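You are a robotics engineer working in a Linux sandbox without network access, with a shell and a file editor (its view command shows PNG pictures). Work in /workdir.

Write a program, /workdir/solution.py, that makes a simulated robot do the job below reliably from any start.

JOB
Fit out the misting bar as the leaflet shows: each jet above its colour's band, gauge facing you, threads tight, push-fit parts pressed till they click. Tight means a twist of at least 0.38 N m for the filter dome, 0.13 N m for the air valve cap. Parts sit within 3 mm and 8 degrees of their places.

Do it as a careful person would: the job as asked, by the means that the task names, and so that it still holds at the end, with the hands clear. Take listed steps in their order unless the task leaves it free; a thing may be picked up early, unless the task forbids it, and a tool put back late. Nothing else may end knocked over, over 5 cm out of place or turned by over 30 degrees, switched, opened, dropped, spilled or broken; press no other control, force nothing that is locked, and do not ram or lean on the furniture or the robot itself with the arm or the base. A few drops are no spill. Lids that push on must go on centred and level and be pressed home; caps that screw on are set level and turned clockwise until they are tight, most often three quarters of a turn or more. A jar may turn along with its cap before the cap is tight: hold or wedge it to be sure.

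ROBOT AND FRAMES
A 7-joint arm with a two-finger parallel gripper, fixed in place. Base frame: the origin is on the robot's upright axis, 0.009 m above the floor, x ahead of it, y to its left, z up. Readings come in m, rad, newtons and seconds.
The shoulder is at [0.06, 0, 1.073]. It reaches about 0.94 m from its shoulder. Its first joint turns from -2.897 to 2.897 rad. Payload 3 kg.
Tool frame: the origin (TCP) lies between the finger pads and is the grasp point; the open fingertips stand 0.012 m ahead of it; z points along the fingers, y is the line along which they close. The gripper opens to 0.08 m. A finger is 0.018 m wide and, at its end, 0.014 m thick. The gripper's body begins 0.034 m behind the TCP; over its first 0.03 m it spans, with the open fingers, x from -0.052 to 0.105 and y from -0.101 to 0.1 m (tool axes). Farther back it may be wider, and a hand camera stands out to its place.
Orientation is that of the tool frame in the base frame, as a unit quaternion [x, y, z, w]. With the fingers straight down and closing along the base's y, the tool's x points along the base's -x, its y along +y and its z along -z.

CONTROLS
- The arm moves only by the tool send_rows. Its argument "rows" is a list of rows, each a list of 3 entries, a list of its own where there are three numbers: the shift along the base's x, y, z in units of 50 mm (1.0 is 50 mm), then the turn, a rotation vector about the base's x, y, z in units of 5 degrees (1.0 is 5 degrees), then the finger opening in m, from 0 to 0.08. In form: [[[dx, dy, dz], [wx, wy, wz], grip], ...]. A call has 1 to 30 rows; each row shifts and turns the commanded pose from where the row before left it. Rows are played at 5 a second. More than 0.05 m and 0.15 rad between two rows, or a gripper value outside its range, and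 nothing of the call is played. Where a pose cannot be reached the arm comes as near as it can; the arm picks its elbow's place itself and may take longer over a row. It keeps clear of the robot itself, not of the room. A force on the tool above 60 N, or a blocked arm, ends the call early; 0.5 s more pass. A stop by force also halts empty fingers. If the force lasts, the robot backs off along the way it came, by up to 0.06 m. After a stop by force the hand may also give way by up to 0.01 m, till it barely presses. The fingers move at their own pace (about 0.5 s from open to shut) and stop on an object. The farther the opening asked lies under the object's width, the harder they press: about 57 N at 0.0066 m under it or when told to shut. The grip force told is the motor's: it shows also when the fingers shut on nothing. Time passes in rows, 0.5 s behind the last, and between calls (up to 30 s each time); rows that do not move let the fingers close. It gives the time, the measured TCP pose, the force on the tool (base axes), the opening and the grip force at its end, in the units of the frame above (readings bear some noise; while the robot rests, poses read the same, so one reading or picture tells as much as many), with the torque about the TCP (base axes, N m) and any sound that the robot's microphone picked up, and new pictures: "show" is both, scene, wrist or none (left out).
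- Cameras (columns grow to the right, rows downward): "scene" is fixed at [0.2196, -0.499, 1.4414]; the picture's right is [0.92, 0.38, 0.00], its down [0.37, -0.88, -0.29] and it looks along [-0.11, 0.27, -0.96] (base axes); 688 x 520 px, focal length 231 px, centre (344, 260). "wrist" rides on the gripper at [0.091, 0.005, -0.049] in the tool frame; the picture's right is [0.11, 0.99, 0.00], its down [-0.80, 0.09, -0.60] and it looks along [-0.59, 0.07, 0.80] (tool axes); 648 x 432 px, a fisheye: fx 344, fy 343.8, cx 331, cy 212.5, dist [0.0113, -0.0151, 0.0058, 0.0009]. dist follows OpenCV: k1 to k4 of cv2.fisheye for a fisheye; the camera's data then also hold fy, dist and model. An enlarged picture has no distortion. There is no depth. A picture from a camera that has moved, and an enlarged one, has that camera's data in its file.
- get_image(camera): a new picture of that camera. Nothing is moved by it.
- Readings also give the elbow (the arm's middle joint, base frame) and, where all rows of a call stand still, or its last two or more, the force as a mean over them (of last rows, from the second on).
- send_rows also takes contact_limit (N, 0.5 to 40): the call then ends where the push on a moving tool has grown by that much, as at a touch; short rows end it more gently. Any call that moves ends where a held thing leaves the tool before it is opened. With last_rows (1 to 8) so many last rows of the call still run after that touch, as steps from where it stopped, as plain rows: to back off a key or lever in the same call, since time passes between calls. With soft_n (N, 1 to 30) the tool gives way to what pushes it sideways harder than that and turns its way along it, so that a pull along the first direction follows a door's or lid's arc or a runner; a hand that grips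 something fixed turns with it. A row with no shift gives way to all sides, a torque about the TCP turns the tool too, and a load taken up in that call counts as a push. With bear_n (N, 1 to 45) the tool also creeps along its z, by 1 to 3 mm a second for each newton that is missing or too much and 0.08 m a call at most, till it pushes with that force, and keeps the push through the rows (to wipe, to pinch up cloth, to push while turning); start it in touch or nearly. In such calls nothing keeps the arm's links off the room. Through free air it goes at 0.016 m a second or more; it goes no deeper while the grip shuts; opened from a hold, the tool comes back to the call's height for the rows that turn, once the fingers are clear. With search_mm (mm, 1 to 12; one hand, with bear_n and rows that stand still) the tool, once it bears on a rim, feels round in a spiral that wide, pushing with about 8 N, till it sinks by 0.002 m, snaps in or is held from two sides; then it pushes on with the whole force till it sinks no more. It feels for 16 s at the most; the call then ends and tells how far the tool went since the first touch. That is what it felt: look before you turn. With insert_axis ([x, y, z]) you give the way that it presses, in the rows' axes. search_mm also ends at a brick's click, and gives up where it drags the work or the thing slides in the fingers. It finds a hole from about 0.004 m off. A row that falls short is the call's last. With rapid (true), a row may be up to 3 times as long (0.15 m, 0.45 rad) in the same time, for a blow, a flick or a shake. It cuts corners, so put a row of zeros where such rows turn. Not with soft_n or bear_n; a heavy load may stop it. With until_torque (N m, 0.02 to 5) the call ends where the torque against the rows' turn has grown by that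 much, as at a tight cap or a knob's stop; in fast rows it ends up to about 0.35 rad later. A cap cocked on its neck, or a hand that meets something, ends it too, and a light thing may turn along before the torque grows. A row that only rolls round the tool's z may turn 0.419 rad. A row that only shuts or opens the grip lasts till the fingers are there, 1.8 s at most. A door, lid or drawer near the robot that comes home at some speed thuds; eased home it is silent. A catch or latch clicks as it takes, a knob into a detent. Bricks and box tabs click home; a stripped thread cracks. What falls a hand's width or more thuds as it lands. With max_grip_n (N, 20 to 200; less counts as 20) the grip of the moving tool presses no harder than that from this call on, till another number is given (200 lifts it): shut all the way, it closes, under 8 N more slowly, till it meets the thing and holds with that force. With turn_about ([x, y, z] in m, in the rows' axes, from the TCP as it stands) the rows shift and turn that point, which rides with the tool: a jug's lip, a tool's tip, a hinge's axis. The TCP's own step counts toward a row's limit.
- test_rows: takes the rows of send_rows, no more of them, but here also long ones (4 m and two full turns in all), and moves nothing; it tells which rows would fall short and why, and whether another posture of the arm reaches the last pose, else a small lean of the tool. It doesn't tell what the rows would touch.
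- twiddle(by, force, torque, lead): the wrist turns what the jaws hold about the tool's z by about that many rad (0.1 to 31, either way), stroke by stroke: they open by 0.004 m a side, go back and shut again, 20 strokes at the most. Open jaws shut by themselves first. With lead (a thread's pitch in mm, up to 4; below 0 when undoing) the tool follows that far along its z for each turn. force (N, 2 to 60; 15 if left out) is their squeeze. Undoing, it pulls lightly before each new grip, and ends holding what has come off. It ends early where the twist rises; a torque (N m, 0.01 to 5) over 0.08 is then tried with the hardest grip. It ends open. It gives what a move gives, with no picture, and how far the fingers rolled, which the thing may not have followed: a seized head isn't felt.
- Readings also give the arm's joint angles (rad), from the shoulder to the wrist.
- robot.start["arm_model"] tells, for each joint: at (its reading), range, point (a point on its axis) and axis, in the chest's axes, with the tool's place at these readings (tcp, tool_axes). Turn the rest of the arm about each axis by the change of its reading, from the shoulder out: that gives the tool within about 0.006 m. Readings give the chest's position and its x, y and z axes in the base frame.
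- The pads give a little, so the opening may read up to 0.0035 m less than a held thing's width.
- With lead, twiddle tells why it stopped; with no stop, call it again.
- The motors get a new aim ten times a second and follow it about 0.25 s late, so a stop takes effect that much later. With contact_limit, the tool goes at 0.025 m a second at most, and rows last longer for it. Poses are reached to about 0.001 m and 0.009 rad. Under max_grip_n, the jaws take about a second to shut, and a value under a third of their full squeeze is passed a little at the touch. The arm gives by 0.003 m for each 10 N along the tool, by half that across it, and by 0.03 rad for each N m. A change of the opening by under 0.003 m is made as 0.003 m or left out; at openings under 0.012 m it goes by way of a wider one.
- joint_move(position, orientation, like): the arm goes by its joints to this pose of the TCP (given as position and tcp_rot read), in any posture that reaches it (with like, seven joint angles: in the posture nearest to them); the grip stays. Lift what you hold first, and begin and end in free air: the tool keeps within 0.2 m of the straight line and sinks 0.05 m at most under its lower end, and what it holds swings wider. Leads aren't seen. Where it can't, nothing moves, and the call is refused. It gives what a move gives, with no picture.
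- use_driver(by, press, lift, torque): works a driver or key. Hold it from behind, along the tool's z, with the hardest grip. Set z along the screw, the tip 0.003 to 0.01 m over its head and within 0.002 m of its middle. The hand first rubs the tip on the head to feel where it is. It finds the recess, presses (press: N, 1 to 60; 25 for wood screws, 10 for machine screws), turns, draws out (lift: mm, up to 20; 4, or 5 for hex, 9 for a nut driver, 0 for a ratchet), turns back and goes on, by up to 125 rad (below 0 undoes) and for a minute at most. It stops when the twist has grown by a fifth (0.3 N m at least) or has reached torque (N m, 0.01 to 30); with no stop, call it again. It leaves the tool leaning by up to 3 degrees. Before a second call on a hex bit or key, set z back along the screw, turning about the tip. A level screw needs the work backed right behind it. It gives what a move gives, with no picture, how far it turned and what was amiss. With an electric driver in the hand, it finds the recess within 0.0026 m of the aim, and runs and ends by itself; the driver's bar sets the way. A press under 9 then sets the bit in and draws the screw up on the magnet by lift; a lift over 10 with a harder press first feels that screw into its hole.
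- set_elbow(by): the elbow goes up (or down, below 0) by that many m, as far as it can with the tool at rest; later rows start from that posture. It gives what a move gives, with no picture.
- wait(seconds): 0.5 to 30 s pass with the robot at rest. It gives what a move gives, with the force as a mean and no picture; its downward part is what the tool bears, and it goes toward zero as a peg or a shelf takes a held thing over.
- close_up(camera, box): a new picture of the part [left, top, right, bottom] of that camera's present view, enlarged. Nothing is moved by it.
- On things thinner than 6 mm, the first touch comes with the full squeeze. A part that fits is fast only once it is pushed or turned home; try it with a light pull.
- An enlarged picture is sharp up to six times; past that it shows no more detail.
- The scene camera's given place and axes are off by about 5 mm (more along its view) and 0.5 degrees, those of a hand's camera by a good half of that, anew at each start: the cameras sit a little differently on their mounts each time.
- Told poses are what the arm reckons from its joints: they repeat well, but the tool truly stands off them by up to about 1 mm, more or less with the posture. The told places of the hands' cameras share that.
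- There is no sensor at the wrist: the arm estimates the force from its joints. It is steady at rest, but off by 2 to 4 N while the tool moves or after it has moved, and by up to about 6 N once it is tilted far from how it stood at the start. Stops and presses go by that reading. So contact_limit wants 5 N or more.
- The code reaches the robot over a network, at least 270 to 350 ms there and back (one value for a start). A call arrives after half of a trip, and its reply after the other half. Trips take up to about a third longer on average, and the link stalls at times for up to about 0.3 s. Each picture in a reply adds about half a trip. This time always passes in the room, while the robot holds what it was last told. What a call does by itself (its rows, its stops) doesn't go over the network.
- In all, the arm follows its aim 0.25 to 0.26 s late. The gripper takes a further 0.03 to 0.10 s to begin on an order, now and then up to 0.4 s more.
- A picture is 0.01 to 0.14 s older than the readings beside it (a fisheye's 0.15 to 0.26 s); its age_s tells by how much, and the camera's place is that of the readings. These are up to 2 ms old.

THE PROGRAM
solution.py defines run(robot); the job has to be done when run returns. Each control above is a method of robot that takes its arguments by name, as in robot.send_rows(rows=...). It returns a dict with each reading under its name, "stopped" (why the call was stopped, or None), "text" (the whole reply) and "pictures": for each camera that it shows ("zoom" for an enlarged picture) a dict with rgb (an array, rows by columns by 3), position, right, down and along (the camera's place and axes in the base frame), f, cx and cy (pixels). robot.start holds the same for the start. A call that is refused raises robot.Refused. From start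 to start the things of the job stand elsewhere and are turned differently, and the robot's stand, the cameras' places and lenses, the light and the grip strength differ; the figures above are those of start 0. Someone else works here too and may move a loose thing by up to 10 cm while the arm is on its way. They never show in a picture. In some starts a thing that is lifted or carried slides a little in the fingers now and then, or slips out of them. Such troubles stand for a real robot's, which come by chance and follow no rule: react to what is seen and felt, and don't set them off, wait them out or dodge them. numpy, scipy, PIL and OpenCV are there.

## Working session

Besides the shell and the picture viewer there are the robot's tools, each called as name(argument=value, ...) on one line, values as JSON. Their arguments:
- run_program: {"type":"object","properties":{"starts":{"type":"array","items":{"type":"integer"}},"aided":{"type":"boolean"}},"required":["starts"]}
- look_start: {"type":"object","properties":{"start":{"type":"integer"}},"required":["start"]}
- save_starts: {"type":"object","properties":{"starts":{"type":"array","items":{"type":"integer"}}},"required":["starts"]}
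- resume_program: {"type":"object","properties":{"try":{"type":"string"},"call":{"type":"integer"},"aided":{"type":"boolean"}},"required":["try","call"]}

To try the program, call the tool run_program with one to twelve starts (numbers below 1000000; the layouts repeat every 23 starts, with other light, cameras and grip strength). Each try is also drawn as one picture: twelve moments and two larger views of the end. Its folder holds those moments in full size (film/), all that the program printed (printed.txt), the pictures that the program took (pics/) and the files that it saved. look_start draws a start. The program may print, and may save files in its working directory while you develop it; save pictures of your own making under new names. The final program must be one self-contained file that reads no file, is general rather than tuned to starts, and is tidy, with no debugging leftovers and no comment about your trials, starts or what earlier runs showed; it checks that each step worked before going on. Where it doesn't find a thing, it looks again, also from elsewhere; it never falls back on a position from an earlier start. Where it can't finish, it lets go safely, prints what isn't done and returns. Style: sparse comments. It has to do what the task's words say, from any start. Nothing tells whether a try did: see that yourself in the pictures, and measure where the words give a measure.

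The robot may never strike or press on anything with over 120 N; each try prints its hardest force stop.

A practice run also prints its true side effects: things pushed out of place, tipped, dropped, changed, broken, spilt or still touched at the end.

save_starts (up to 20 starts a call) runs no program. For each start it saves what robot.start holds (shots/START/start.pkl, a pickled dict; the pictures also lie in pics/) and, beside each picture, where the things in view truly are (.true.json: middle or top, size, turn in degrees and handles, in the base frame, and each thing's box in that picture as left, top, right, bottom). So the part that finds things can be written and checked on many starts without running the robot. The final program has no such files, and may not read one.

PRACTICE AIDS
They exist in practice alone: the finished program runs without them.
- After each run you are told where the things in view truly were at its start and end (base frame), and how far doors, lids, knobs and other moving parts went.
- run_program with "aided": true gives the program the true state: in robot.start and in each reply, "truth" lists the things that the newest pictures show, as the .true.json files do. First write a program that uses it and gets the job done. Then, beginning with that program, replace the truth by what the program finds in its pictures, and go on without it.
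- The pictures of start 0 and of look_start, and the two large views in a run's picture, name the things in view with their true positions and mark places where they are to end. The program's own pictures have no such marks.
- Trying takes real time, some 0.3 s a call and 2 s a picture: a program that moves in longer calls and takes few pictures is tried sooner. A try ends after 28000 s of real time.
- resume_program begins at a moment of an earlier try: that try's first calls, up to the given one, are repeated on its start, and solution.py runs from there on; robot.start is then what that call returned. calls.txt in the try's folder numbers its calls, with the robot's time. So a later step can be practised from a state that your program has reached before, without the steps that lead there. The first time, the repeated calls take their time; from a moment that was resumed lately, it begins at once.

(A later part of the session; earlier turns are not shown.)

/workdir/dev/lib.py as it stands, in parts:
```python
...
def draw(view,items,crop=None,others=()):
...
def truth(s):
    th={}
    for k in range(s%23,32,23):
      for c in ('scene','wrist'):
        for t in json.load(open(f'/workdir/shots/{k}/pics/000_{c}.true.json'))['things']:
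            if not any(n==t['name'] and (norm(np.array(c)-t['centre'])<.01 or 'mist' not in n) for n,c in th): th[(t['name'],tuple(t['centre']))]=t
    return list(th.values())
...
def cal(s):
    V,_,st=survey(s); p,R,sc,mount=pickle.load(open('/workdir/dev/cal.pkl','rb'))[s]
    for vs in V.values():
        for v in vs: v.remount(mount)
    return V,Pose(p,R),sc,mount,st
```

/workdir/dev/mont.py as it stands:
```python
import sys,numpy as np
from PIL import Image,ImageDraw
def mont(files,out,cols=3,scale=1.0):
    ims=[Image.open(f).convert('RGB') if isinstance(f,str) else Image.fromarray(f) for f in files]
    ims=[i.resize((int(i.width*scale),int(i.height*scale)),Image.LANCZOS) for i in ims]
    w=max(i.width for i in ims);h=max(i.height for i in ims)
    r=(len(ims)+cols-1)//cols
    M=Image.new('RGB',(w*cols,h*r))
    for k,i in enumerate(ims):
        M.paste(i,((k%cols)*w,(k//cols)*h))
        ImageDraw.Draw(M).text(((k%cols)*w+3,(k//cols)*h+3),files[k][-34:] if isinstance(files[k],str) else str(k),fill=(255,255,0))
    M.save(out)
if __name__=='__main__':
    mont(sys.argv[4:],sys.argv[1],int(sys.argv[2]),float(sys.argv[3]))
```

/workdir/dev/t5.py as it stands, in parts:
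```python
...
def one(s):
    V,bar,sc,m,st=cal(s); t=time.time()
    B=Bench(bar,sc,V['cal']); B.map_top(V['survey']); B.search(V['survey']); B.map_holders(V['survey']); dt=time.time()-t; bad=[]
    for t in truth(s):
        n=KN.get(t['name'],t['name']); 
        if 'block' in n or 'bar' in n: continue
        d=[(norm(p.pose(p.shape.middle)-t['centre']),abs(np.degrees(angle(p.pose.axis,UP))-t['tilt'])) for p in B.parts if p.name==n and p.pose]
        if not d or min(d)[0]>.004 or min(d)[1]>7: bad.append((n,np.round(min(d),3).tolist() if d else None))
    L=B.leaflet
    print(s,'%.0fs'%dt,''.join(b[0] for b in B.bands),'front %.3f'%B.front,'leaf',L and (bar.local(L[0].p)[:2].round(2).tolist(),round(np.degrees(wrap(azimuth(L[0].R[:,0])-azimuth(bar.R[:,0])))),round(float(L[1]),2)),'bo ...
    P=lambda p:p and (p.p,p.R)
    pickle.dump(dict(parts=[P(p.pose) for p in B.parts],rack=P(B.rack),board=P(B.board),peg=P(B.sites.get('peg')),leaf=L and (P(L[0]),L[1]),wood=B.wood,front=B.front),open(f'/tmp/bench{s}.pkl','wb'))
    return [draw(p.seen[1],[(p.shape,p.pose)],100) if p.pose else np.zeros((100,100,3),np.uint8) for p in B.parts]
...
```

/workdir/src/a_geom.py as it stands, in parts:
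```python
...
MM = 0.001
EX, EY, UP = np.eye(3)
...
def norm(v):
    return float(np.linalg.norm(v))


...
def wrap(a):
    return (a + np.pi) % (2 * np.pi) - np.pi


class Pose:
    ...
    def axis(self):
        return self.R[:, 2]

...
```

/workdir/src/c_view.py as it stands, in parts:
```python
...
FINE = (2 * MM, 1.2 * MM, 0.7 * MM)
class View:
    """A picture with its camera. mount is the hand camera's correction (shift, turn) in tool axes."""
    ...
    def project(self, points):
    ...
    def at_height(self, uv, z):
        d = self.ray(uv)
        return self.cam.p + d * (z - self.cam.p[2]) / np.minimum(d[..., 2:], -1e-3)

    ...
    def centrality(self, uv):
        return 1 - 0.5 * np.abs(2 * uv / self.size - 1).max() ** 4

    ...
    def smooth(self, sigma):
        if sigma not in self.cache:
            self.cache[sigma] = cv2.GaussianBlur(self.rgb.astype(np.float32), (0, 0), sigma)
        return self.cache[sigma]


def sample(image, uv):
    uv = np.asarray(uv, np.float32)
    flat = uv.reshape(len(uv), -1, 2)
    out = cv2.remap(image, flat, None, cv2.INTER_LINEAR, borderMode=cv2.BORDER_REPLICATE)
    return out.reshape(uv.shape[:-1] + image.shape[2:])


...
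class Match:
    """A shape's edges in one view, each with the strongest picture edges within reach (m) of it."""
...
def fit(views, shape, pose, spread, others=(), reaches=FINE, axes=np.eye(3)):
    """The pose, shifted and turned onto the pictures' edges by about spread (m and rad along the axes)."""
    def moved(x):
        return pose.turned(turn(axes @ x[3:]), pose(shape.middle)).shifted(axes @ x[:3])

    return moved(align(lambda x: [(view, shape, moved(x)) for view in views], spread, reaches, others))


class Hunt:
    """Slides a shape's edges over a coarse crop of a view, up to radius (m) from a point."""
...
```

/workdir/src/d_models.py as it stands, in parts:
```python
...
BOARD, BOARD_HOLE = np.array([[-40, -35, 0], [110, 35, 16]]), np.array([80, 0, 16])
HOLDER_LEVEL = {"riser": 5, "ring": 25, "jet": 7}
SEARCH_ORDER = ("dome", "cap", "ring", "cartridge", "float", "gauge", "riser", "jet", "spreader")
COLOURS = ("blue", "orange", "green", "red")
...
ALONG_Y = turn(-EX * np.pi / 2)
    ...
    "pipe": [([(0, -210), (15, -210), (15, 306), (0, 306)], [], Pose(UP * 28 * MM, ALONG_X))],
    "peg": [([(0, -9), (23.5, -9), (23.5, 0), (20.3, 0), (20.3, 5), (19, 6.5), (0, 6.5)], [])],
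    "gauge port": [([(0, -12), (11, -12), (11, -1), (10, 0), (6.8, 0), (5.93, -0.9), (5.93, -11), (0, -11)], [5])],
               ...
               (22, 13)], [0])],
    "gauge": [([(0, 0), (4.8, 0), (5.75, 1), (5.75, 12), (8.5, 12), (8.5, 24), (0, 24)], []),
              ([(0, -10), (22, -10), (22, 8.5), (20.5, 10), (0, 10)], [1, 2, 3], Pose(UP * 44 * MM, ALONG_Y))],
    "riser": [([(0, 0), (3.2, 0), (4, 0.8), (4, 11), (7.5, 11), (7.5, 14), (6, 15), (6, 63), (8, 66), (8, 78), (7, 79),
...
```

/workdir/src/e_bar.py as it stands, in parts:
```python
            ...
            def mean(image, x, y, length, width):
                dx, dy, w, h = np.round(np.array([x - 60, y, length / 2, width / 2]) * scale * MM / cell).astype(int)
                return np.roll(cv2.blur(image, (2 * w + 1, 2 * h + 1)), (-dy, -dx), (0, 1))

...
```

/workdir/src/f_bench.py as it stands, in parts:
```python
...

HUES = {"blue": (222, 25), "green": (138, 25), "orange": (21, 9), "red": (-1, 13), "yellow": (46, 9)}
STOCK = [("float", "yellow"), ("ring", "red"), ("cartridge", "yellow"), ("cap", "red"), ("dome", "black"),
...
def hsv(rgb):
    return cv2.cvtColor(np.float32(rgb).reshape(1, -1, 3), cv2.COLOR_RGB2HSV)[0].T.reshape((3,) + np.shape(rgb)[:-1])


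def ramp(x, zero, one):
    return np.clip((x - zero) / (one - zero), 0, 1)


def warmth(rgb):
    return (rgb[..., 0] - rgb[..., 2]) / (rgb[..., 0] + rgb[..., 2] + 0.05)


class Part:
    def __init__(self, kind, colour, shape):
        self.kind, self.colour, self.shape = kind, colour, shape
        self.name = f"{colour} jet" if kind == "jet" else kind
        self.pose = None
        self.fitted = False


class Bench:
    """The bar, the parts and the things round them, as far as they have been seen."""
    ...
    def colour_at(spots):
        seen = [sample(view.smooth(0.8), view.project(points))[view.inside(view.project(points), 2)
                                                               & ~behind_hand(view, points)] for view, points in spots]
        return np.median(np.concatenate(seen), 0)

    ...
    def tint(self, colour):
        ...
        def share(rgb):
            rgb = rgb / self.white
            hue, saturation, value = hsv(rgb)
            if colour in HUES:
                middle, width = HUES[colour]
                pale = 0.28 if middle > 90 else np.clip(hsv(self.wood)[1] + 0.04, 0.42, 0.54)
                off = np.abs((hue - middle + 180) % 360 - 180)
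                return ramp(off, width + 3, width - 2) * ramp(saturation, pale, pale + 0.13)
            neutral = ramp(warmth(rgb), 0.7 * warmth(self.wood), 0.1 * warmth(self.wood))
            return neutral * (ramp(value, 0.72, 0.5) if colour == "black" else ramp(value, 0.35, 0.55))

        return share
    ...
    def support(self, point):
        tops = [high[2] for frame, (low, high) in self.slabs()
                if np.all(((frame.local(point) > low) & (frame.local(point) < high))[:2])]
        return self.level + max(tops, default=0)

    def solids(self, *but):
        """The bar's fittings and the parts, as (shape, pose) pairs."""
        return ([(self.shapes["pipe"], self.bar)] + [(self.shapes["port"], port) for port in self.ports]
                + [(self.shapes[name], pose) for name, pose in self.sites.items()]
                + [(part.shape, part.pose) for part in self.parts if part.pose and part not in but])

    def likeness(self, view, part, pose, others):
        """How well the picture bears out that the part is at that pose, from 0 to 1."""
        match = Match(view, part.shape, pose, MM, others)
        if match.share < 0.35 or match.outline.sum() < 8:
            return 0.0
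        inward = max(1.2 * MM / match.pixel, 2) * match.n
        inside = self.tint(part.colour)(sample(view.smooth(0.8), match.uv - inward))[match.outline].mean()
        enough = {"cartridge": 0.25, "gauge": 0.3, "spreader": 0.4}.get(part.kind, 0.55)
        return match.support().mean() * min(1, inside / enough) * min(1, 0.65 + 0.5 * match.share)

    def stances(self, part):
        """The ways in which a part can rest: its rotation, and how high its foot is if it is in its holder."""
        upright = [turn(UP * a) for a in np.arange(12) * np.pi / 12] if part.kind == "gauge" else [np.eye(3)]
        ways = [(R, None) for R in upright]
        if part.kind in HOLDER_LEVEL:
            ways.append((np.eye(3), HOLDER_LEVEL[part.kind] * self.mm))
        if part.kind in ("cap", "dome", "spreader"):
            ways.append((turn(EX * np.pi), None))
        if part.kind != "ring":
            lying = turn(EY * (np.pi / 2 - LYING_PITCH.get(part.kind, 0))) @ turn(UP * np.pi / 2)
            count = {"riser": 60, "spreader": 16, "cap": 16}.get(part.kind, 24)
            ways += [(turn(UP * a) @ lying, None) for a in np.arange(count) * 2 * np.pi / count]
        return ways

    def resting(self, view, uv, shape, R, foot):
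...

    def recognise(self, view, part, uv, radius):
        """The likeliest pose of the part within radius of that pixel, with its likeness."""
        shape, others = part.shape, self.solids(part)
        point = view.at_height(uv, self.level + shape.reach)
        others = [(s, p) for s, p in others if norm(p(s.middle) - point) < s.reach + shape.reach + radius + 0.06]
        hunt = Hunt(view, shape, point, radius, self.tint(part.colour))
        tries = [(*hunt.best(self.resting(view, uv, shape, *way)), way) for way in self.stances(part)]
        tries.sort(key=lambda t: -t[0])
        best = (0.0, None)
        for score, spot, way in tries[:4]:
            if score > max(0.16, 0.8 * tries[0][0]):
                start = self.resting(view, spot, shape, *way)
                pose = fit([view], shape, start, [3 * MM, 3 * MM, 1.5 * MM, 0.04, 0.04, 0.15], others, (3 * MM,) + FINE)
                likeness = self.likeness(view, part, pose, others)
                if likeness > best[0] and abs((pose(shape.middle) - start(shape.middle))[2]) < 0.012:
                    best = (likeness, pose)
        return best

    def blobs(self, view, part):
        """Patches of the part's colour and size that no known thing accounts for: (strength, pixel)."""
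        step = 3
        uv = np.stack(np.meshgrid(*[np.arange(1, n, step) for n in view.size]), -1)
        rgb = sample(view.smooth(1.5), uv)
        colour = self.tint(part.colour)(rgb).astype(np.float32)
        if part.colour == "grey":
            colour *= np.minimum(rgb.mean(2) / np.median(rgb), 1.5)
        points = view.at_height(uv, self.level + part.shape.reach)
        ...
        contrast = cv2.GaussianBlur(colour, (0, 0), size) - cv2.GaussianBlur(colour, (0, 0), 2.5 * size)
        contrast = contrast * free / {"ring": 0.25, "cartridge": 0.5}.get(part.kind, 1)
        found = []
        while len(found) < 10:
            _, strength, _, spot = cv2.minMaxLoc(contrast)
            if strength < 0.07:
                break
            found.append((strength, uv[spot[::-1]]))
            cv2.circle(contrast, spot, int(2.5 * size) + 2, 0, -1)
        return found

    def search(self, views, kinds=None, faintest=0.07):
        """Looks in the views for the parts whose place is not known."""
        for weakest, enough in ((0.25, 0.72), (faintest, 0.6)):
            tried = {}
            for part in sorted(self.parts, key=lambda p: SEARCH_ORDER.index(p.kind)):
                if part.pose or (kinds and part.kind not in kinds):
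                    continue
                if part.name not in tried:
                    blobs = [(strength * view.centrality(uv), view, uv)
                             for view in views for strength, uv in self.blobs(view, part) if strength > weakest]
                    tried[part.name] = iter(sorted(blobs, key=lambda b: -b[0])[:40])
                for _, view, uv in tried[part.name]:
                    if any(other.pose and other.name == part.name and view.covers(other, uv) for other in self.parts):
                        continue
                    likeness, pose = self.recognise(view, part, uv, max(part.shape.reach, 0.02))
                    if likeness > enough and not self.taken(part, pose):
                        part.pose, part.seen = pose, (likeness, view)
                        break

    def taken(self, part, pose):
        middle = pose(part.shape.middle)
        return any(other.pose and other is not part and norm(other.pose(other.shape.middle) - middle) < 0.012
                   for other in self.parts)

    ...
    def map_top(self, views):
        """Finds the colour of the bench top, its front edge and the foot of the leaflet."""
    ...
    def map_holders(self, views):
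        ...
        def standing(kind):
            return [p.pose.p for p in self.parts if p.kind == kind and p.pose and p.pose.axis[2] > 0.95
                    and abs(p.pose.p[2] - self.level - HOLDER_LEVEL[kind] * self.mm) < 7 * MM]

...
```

View /tmp/a.png

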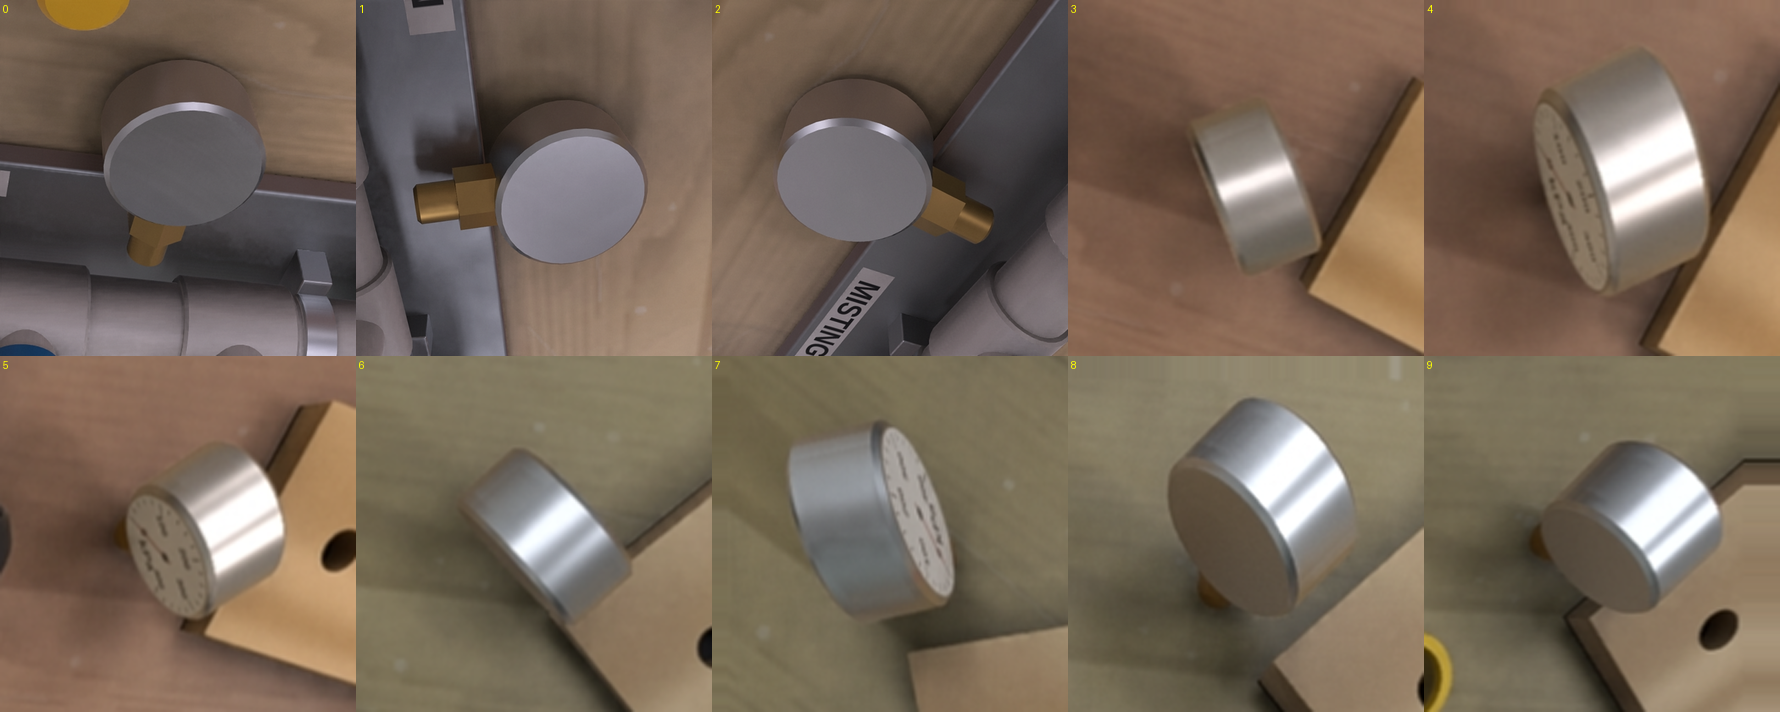

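```bash
cd /workdir && python - <<'EOF'
s=open('/workdir/src/d_models.py').read()
s=s.replace("([(0, -10), (22, -10), (22, 8.5), (20.5, 10), (0, 10)], [1, 2, 3], Pose(UP * 44 * MM, ALONG_Y))","([(0, -11), (20, -11), (22, -9), (22, 9), (20, 11), (0, 11)], [1, 4], Pose(UP * 44 * MM, ALONG_Y))").replace("(8.5, 12), (8.5, 24)","(8.7, 12), (8.7, 24)")
s=s.replace('''    "peg": [''','''    "holder": [([(0, 0), (30, 0), (30, 16), (0, 16)], [])],
    "peg": [''')
s=s.replace("HOLDER_LEVEL =",'ROUGHNESS = {"dome": 1.0 * MM, "cap": 0.7 * MM, "gauge": 0.6 * MM}\nHOLDER_LEVEL =')
open('/workdir/src/d_models.py','w').write(s)
s=open('/workdir/src/f_bench.py').read()
s=s.replace('''"orange": (21, 9), "red": (-1, 13)''','''"orange": (21, 12), "red": (-1, 18)''')
s=s.replace('''            neutral = ramp(warmth(rgb), 0.7 * warmth(self.wood), 0.1 * warmth(self.wood))
            return neutral * (ramp(value, 0.72, 0.5) if colour == "black" else ramp(value, 0.35, 0.55))
''','''            if colour == "black":
                return ramp((rgb[..., 0] - rgb[..., 2]) / (self.wood[0] - self.wood[2]), 0.5, 0.2) * ramp(value, 0.72, 0.5)
            return ramp(warmth(rgb) / warmth(self.wood), 0.7, 0.1) * ramp(value, 0.35, 0.55)
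''')
s=s.replace('''        match = Match(view, part.shape, pose, MM, others)
''','''        slack = ROUGHNESS.get(part.kind, 0.35 * MM)
        match = Match(view, part.shape, pose, max(MM, 1.5 * slack), others)
''').replace("return match.support().mean() * min(1, inside","return match.support(slack).mean() * min(1, inside").replace('"gauge": 0.3,','"gauge": 0.15,')
s=s.replace('''        ways = [(R, None) for R in upright]
''','''        ways = [(R, None) for R in upright if part.kind not in ("riser", "jet")]
''')
s=s.replace('''                pose = fit([view], shape, start, [3 * MM, 3 * MM, 1.5 * MM, 0.04, 0.04, 0.15], others, (3 * MM,) + FINE)
                likeness = self.likeness(view, part, pose, others)
''','''                round_it = others + self.holder(part, start)
                pose = fit([view], shape, start, [3 * MM, 3 * MM, 1.5 * MM, 0.04, 0.04, 0.15], round_it, (3 * MM,) + FINE)
                likeness = self.likeness(view, part, pose, round_it)
''')
s=s.replace('''    def likeness(self''','''    def holder(self, part, pose):
        """What hides some of a part that stands in the rack or on the peg."""
        foot = HOLDER_LEVEL.get(part.kind, np.inf) * self.mm + self.level
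        if pose.axis[2] < 0.9 or abs(pose.p[2] - foot) > 7 * MM:
            return []
        if part.kind == "ring":
            return [(self.shapes["peg"], Pose([*pose.p[:2], foot]))]
        return [(self.shapes["holder"], Pose([*pose.p[:2], self.level]))]

    def likeness(self''')
s=s.replace('''and p.pose and p.pose.axis[2] > 0.95
                    and abs(p.pose.p[2] - self.level - HOLDER_LEVEL[kind] * self.mm) < 7 * MM]''','''and p.pose and self.holder(p, p.pose)]''')
s=s.replace('''                        break

    def taken(''','''                        break
        self.tell_red_from_orange(views)

    def tell_red_from_orange(self, views):
        jets = [part for part in self.parts if part.name in ("orange jet", "red jet")]
        for jet in jets:
            if jet.pose and jet.hue is None:
                body = jet.pose(jet.shape.points[::7] * [0.6, 0.6, 0.2] + UP * 13 * self.mm)
                jet.hue = wrap(np.radians(hsv(self.colour_at([(view, body) for view in views]) / self.white)[0]))
        orange, red = jets
        if orange.pose and red.pose and orange.hue < red.hue:
            orange.pose, orange.hue, red.pose, red.hue = red.pose, red.hue, orange.pose, orange.hue

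    def taken(''')
s=s.replace("        self.pose = None\n","        self.pose = self.hue = None\n")
s=s.replace("for score, spot, way in tries[:4]:","for score, spot, way in tries[:6]:")
open('/workdir/src/f_bench.py','w').write(s)
EOF
cd dev; sed -i 's/p.seen\[0\]<.75/p.seen[0]<.72/; s/print(s,.%.0fs.%dt,.*.missing./print(s,"%.0fs"%dt,"missing"/' t5.py; export OMP_NUM_THREADS=1 OPENBLAS_NUM_THREADS=1; python t5.py
```

```text
1 10s missing [] bad [('gauge', [0.405, 88.241])] low [('cartridge', 0.68), ('gauge', 0.65)]
0 16s missing [] bad [] low [('riser', 0.69), ('riser', 0.69)]
3 19s missing [] bad [('gauge', [0.208, 85.012])] low [('gauge', 0.64), ('riser', 0.7), ('spreader', 0.61)]
2 29s missing ['gauge', 'riser', 'riser', 'riser'] bad [('gauge', None), ('riser', [0.06, 0.438]), ('riser', [0.12, 0.438]), ('riser', [0.18, 0.438])] low []
4 9s missing [] bad [('gauge', [0.237, 84.95])] low [('gauge', 0.64)]
5 5s missing [] bad [] low []
7 7s missing [] bad [('gauge', [0.008, 3.998])] low [('gauge', 0.64)]
6 9s missing [] bad [('gauge', [0.289, 89.755])] low [('gauge', 0.65)]
8 15s missing ['gauge'] bad [('gauge', None)] low []
9 21s missing ['riser'] bad [('riser', [0.061, 0.222])] low [('gauge', 0.65)]
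10 11s missing [] bad [('gauge', [0.376, 89.162])] low [('gauge', 0.64)]
11 16s missing ['gauge'] bad [('gauge', None), ('spreader', [0.054, 0.084])] low [('spreader', 0.65)]
12 15s missing [] bad [('gauge', [0.522, 86.804])] low [('gauge', 0.66), ('riser', 0.68)]
14 17s missing [] bad [('gauge', [0.164, 86.711])] low [('gauge', 0.69), ('riser', 0.67), ('riser', 0.69)]
13 25s missing ['riser'] bad [('gauge', [0.343, 88.075]), ('riser', [0.059, 0.286])] low [('gauge', 0.68), ('riser', 0.72), ('riser', 0.67)]
15 7s missing [] bad [] low [('gauge', 0.63)]
17 9s missing [] bad [('gauge', [0.14, 89.172])] low [('gauge', 0.68)]
16 17s missing [] bad [('gauge', [0.023, 2.014])] low [('gauge', 0.72), ('riser', 0.7), ('riser', 0.68)]
18 10s missing [] bad [('gauge', [0.132, 86.921])] low [('gauge', 0.63)]
20 9s missing [] bad [('cap', [0.004, 1.174]), ('gauge', [0.267, 86.836])] low [('gauge', 0.7)]
19 16s missing [] bad [] low [('gauge', 0.6), ('riser', 0.68)]
22 19s missing [] bad [('gauge', [0.381, 95.014])] low [('gauge', 0.63), ('riser', 0.65), ('riser', 0.64)]
21 25s missing ['riser'] bad [('riser', [0.057, 1.513])] low [('gauge', 0.6)]
```

View /tmp/a.png

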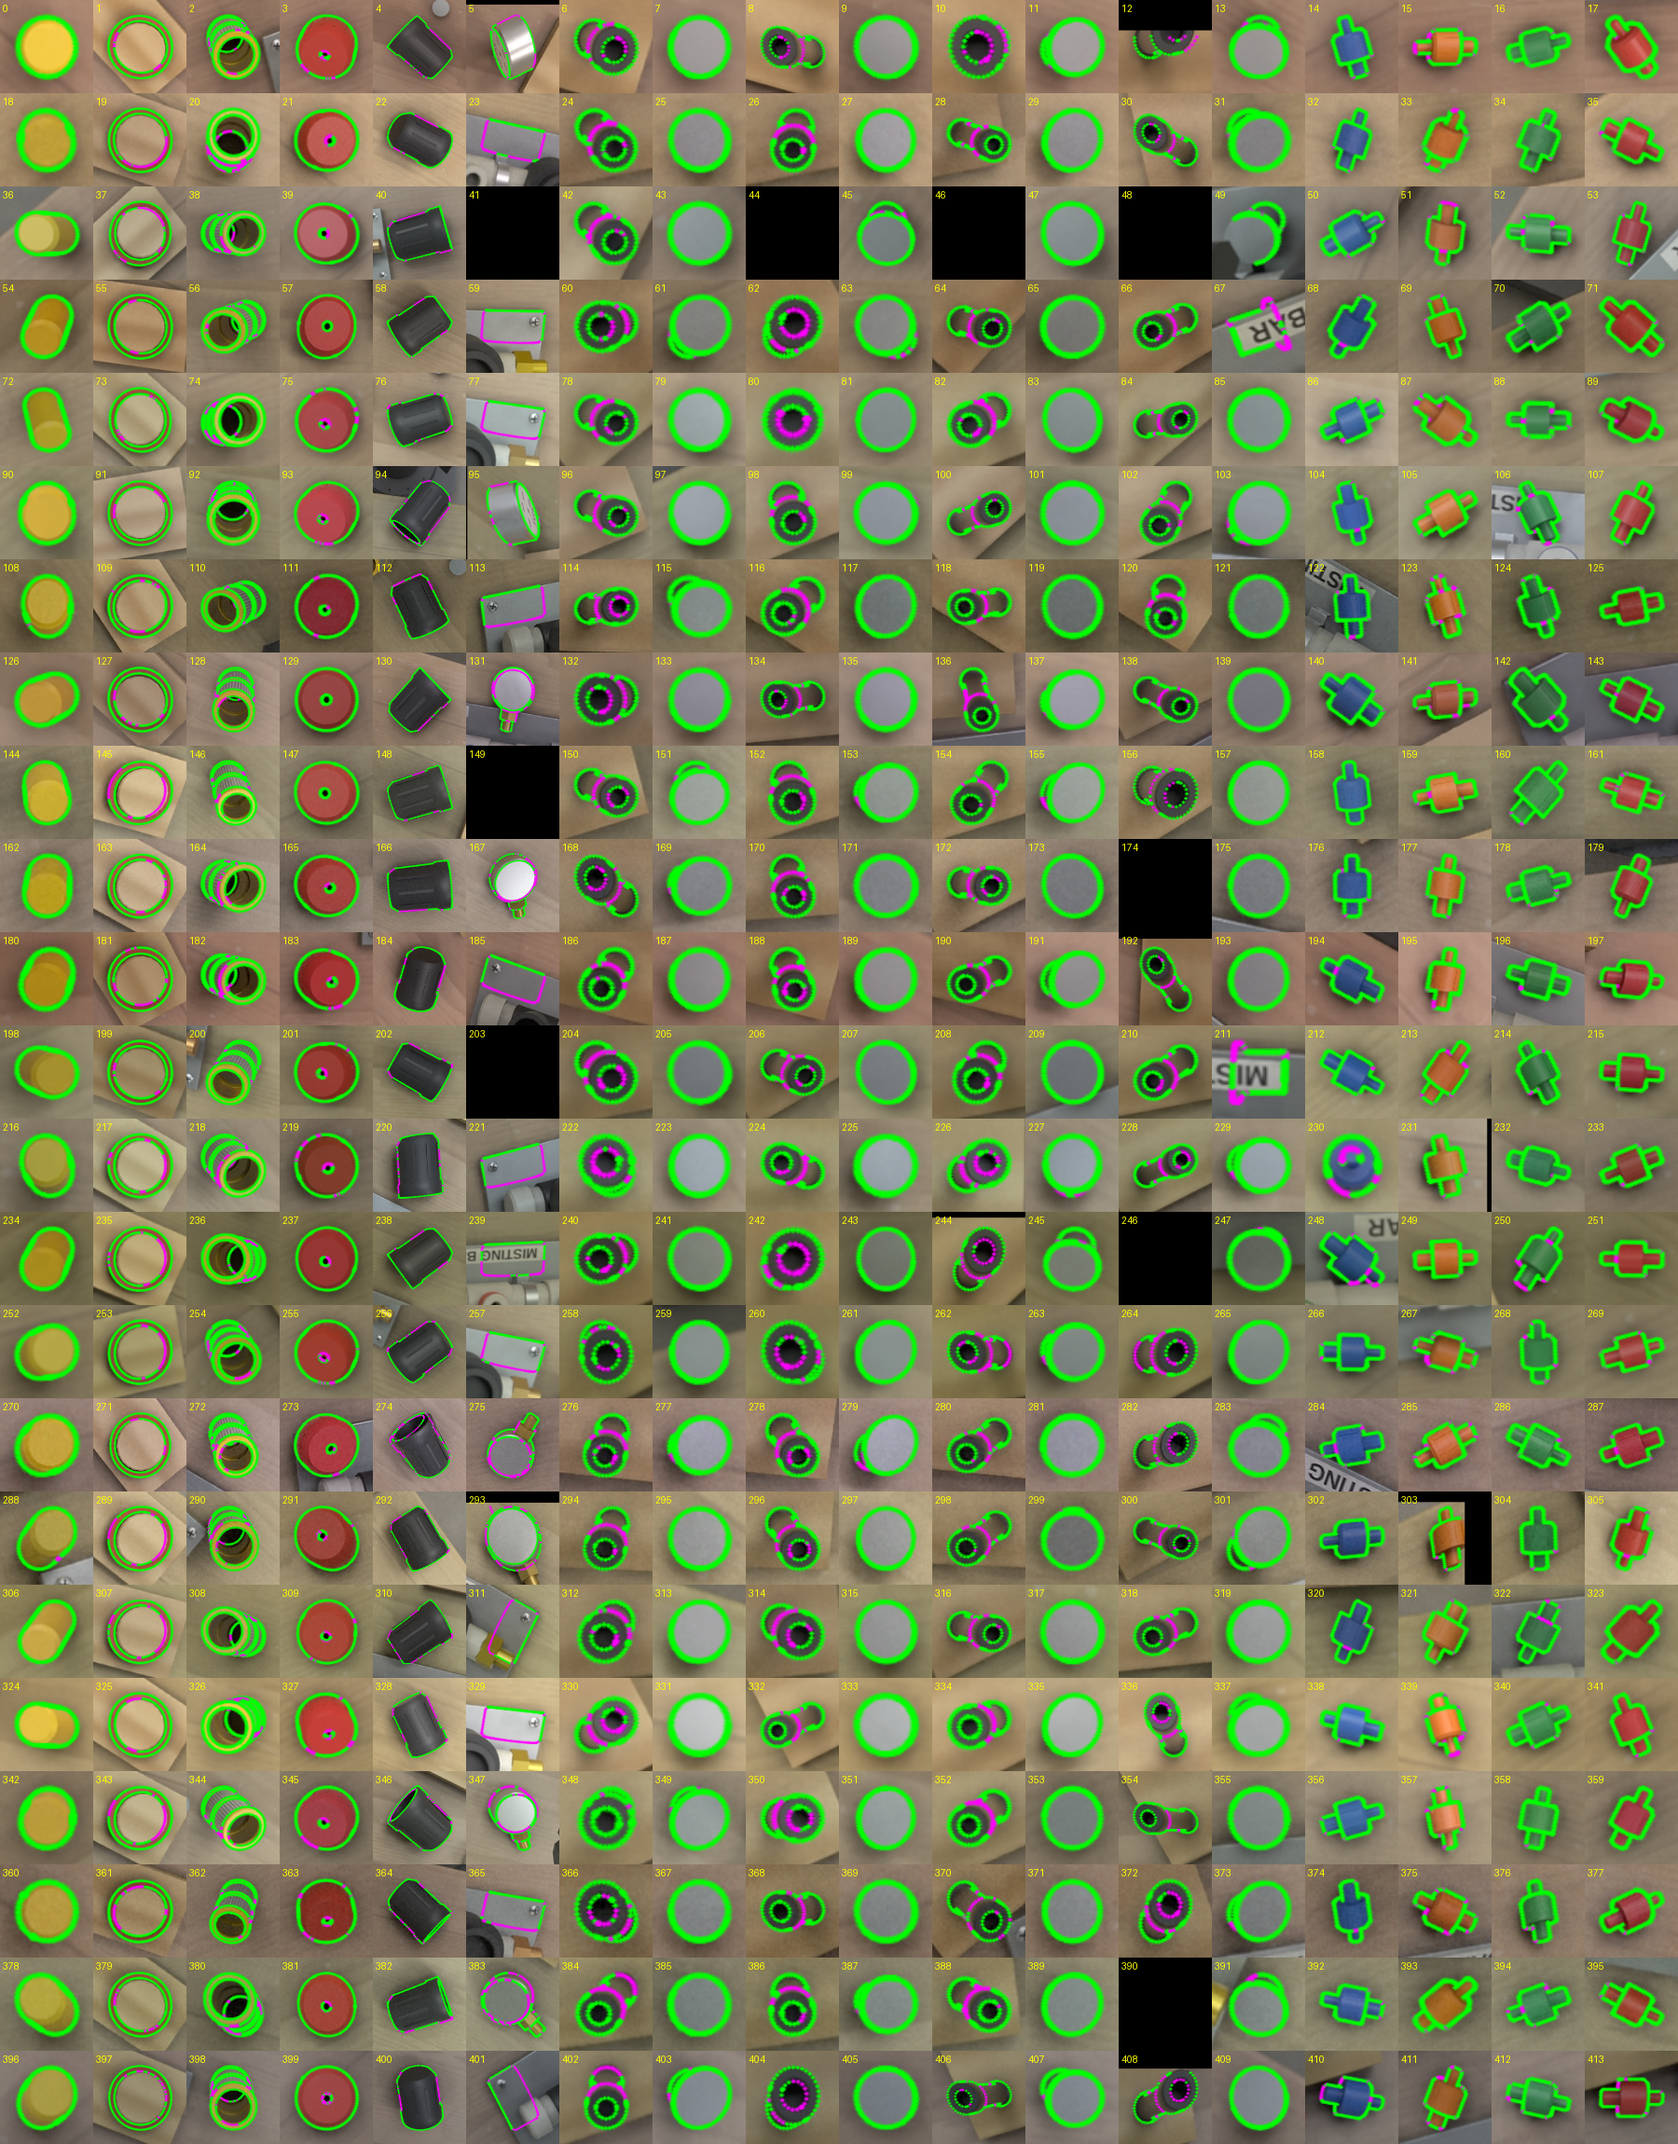

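```bash
cd /workdir/dev && python - <<'EOF'
from lib import *
import warnings; warnings.simplefilter('ignore')
V,bar,sc,m,st=cal(7)
D=pickle.load(open('/workdir/runs/006_start7/meas.pkl','rb'))
vs=[View(d[1],Pose(d[2],d[3]),m) for d in D if 'gauge' in d[0]]
B=Bench(bar,sc,V['cal']); B.map_top(V['survey']); part=B.parts[5]
l,po=B.recognise(vs[1],part,np.array([324,324.]),.02)
po=fit(vs,part.shape,po,[.005]*3+[.15]*3,(),(.006,.004,.003)+FINE); print(l,po(part.shape.middle),po.axis)
ims=[draw(v,[(part.shape,po)],500) for v in vs]
for s in (2,8,11):
    V,bar,sc,m,st=cal(s); t=[t for t in truth(s) if 'gauge' in t['name']][0]; c=np.array(t['centre'])
    B=Bench(bar,sc,V['cal']); B.map_top(V['survey']); part=B.parts[5]
    v=max(V['survey'],key=lambda v:v.centrality(v.project(c))); uv=v.project(c)
    l,po=B.recognise(v,part,uv,.02); print(l,po(part.shape.middle)-c); ims.append(draw(v,[(part.shape,po)],500))
mont(ims,'/tmp/a.png',3,1)
V,bar,sc,m,st=cal(2);B=Bench(bar,sc,V['cal']); B.map_top(V['survey']); part=B.parts[6]
for t in truth(2):
    if 'riser' in t['name']:
        c=np.array(t['centre']);v=max(V['survey'],key=lambda v:v.centrality(v.project(c))); uv=v.project(c); l,po=B.recognise(v,part,uv,.04)
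        print(l,po and po.axis,po and Match(v,part.shape,po,MM).support().mean(),[(round(a,2),round(norm(b-uv))) for a,b in B.blobs(v,part)])
EOF
```

```text
0.8331458620695018 [0.2411 0.6614 0.7486] [-0.5409 -0.8273 -0.1519]
0.43962303761709237 [-0.0091 -0.0023  0.0013]
0.45782131787254127 [0.0018 0.0025 0.0006]
0.5348164439833367 [ 0.0001 -0.0002 -0.0023]
0.7388079430894269 [-0.0009 -0.0141  0.9999] 0.7371874416236182 [(0.5, 14), (0.48, 351), (0.47, 113), (0.47, 216), (0.44, 311), (0.38, 402), (0.36, 219), (0.34, 204), (0.3, 254), (0.27, 329)]
0.49417941086670436 [-0.0096 -0.0113  0.9999] 0.7181153291868938 [(0.5, 97), (0.48, 430), (0.47, 18), (0.47, 117), (0.44, 211), (0.38, 336), (0.36, 157), (0.34, 154), (0.3, 178), (0.27, 405)]
0.453581610502666 [-0.0003 -0.0146  0.9999] 0.7057621867275427 [(0.58, 156), (0.57, 31), (0.51, 136), (0.36, 145), (0.34, 141), (0.33, 405), (0.31, 342), (0.29, 333), (0.28, 345), (0.28, 335)]
0.501171520744826 [-0.0052 -0.0149  0.9999] 0.7806751382887009 [(0.58, 273), (0.57, 119), (0.51, 32), (0.36, 150), (0.34, 202), (0.33, 340), (0.31, 374), (0.29, 340), (0.28, 322), (0.28, 328)]
```

View /tmp/a.png

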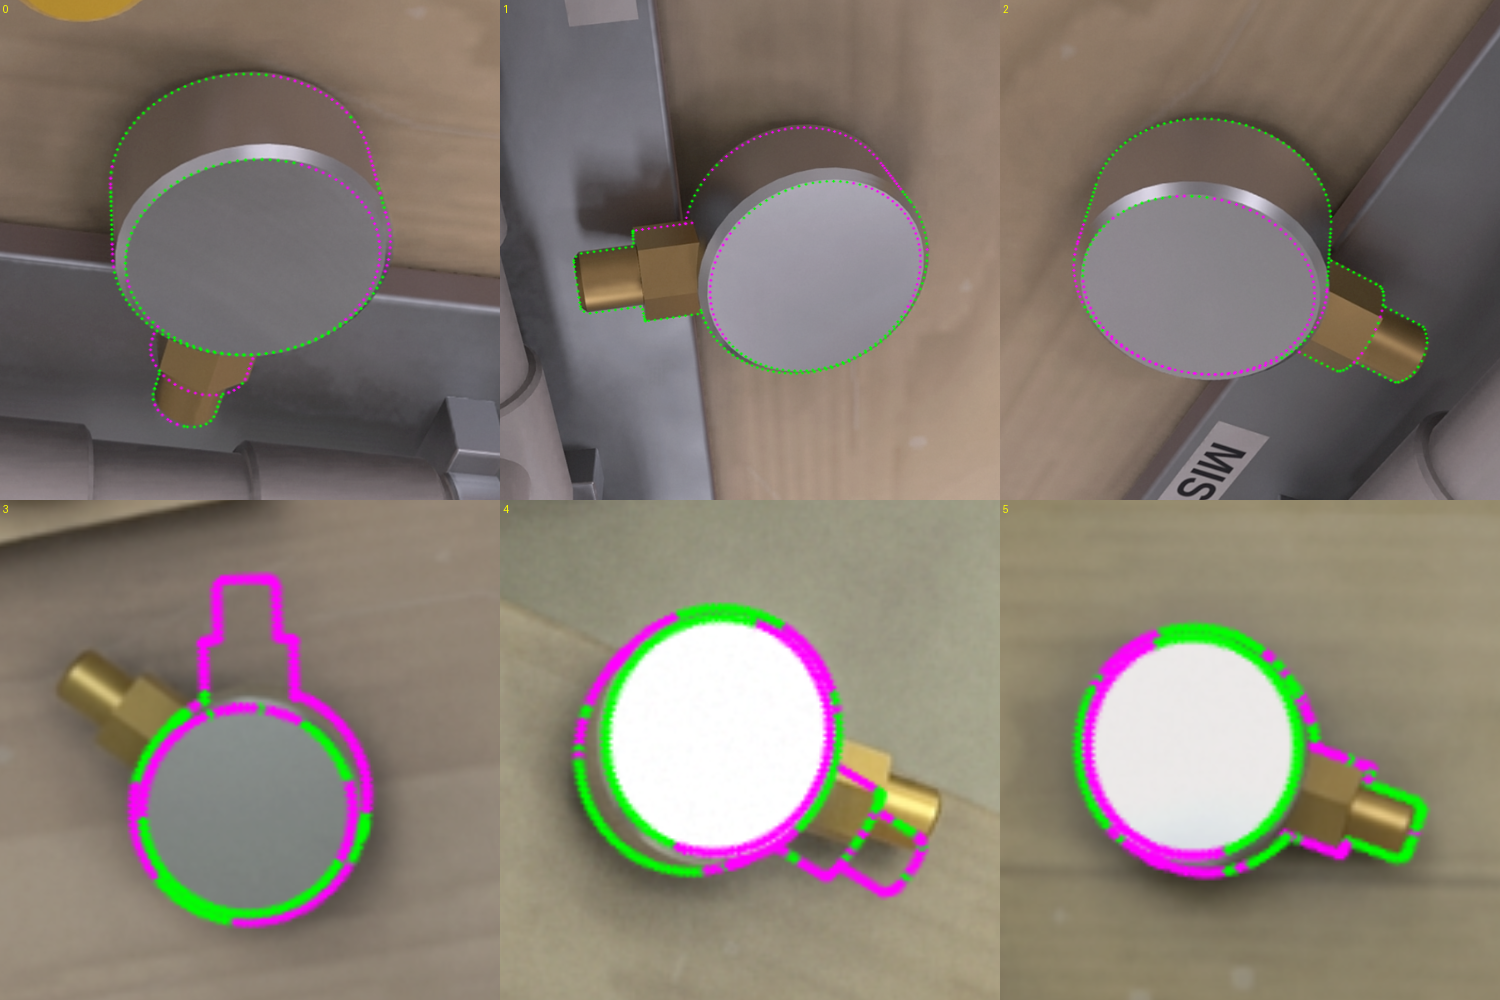

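```bash
cd /workdir && python - <<'EOF'
s=open('/workdir/src/d_models.py').read()
s=s.replace("(20, -11), (22, -9), (22, 9), (20, 11)","(20.6, -11), (22, -9.6), (22, 9.6), (20.6, 11)")
open('/workdir/src/d_models.py','w').write(s)
s=open('/workdir/src/f_bench.py').read()
a=s.index("    def likeness(self"); b=s.index("    def stances(")
s=s[:a]+'''    def likeness(self, views, part, pose, others):
        """How well the pictures bear out that the part is at that pose, from 0 to 1."""
        slack = ROUGHNESS.get(part.kind, 0.35 * MM)
        matches = [Match(view, part.shape, pose, max(MM, 1.5 * slack), others) for view in views]
        matches = [m for m in matches if m.share > 0.3 and m.outline.sum() > 7]
        if not matches:
            return 0.0
        tint = self.tint(part.colour)
        inside = [tint(sample(m.view.smooth(0.8), m.uv - max(1.2 * MM / m.pixel, 2) * m.n)).mean() for m in matches]
        edges, weights = [m.support(slack).mean() for m in matches], [m.share ** 2 for m in matches]
        colour = np.average(inside, weights=weights) / (0.45 if part.kind in ("float", "ring", "cap", "jet") else 0.2)
        return np.average(edges, weights=weights) * min(1, colour) * min(1, 0.7 + sum(weights))

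'''+s[b:]
s=s.replace('{"riser": 60, "spreader"','{"riser": 72, "gauge": 72, "dome": 48, "spreader"')
a=s.index("    def recognise(self"); b=s.index("    def blobs(")
s=s[:a]+'''    def recognise(self, view, part, uv, radius, more=()):
        """The likeliest pose of the part within radius of that pixel, with its likeness."""
        shape = part.shape
        point = view.at_height(uv, self.level + shape.reach)
        others = [(s, p) for s, p in self.solids(part)
                  if norm(p(s.middle) - point) < s.reach + shape.reach + radius + 0.06]
        hunt = Hunt(view, shape, point, radius, None if part.colour == "grey" else self.tint(part.colour))
        tries = [(*hunt.best(self.resting(view, uv, shape, *way)), way) for way in self.stances(part)]
        tries.sort(key=lambda t: -t[0])
        best, spread = (0.0, None), [3 * MM, 3 * MM, 1.5 * MM, 0.06, 0.06, 0.15]
        for score, spot, way in tries[:4] + [t for t in tries[4:] if t[2][0][2, 2] > 0.9][:1]:
            if score < max(0.14, 0.65 * tries[0][0]):
                continue
            start = self.resting(view, spot, shape, *way)
            round_it = others + self.holder(part, start)
            pose = fit([view], shape, start, spread, round_it, (4 * MM,) + FINE)
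            likeness = self.likeness([view], part, pose, round_it)
            views = [view] + [v for v in more if v is not view and v.inside(v.project(pose(shape.middle)))]
            if likeness > 0.5 and len(views) > 1:
                pose = fit(views, shape, pose, spread, round_it, (4 * MM,) + FINE)
                likeness = self.likeness(views, part, pose, round_it)
            if likeness > best[0] and abs((pose(shape.middle) - start(shape.middle))[2]) < 0.012:
                best = (likeness, pose)
        return best

'''+s[b:]
s=s.replace("max(part.shape.reach, 0.02))","max(part.shape.reach, 0.02), views)")
s=s.replace('''            cv2.circle(contrast, spot, int(2.5 * size) + 2, 0, -1)
''','''            cv2.circle(contrast, spot, int(2.5 * size) + 2, 0, -1)
        if part.kind == "spreader":  # grey on grey makes no patch
            plate = view.project(self.bar([np.array([x, y, 20]) * self.mm for x in range(-195, 315, 36) for y in (-32, 32)]))
            found += [(0.1, spot) for spot in plate[view.inside(plate, 60)]]
''')
s=s.replace("key=lambda b: -b[0])[:40])","key=lambda b: -b[0])[:120 if part.kind == 'spreader' else 25])")
s=s.replace("if likeness > enough and","if likeness > enough + 0.12 * (part.kind == 'spreader') and").replace("'spreader'",'"spreader"')
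open('/workdir/src/f_bench.py','w').write(s)
EOF
cd dev; export OMP_NUM_THREADS=1 OPENBLAS_NUM_THREADS=1; python t5.py
```

```text
1 19s missing ['gauge'] bad [('gauge', None)] low [('cartridge', 0.71)]
0 23s missing [] bad [] low [('gauge', 0.68), ('riser', 0.7), ('riser', 0.63), ('riser', 0.69), ('orange jet', 0.7)]
3 20s missing [] bad [] low [('gauge', 0.62)]
2 29s missing ['gauge'] bad [('gauge', None)] low [('riser', 0.69), ('riser', 0.7)]
4 17s missing [] bad [] low [('gauge', 0.67), ('riser', 0.72), ('riser', 0.69)]
5 14s missing [] bad [] low [('gauge', 0.68)]
6 19s missing ['gauge'] bad [('gauge', None), ('orange jet', [0.001, 7.105])] low []
7 23s missing [] bad [] low [('cartridge', 0.66), ('gauge', 0.6), ('riser', 0.67), ('riser', 0.71)]
9 12s missing [] bad [] low [('gauge', 0.63)]
8 33s missing ['riser'] bad [('riser', [0.064, 0.169]), ('blue jet', [0.004, 1.469])] low [('gauge', 0.68), ('riser', 0.7), ('riser', 0.62), ('riser', 0.66)]
10 19s missing [] bad [] low [('gauge', 0.68), ('riser', 0.61), ('riser', 0.66), ('blue jet', 0.65)]
11 39s missing ['gauge', 'spreader'] bad [('gauge', None), ('spreader', [0.054, 0.669])] low [('cartridge', 0.64), ('riser', 0.64), ('riser', 0.64), ('green jet', 0.7)]
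12 41s missing ['gauge', 'spreader', 'spreader', 'spreader'] bad [('gauge', None), ('blue jet', [0.001, 9.506]), ('spreader', [0.24, 0.232]), ('spreader', [0.346, 0.232])] low [('float', 0.66), ('cap', 0.7), ('riser', 0.64), ('riser', 0.6), ('riser', 0.63), ('blue jet', 0.62), ('green jet', 0.61)]
14 23s missing ['gauge'] bad [('cap', [0.002, 7.893]), ('gauge', None)] low [('riser', 0.67), ('riser', 0.71), ('riser', 0.64), ('riser', 0.69)]
13 30s missing ['riser', 'riser'] bad [('riser', [0.058, 1.15]), ('riser', [0.117, 1.15])] low [('cartridge', 0.7), ('gauge', 0.64), ('riser', 0.72), ('blue jet', 0.68)]
16 23s missing [] bad [] low [('gauge', 0.68), ('riser', 0.69)]
17 24s missing ['gauge'] bad [('gauge', None)] low [('cartridge', 0.69), ('riser', 0.72), ('riser', 0.69), ('green jet', 0.71)]
15 51s missing ['gauge', 'spreader', 'riser', 'spreader', 'riser', 'spreader', 'blue jet', 'red jet'] bad [('ring', [0.002, 7.269]), ('gauge', None), ('riser', [0.061, 0.653]), ('riser', [0.122, 0.653]), ('blue jet', None), ('red jet', None), ('spreader', [0.383, 1.685]), ('spreader', [0.375, 1.685])] low [('cartridge', 0.6), ('cap', 0.64)]
19 12s missing [] bad [] low [('gauge', 0.63)]
18 18s missing ['gauge'] bad [('gauge', None)] low []
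20 19s missing ['gauge'] bad [('gauge', None)] low []
21 23s missing [] bad [] low [('cartridge', 0.7), ('gauge', 0.61), ('riser', 0.68), ('riser', 0.69)]
22 21s missing ['gauge'] bad [('gauge', None)] low [('riser', 0.71), ('riser', 0.7)]
```

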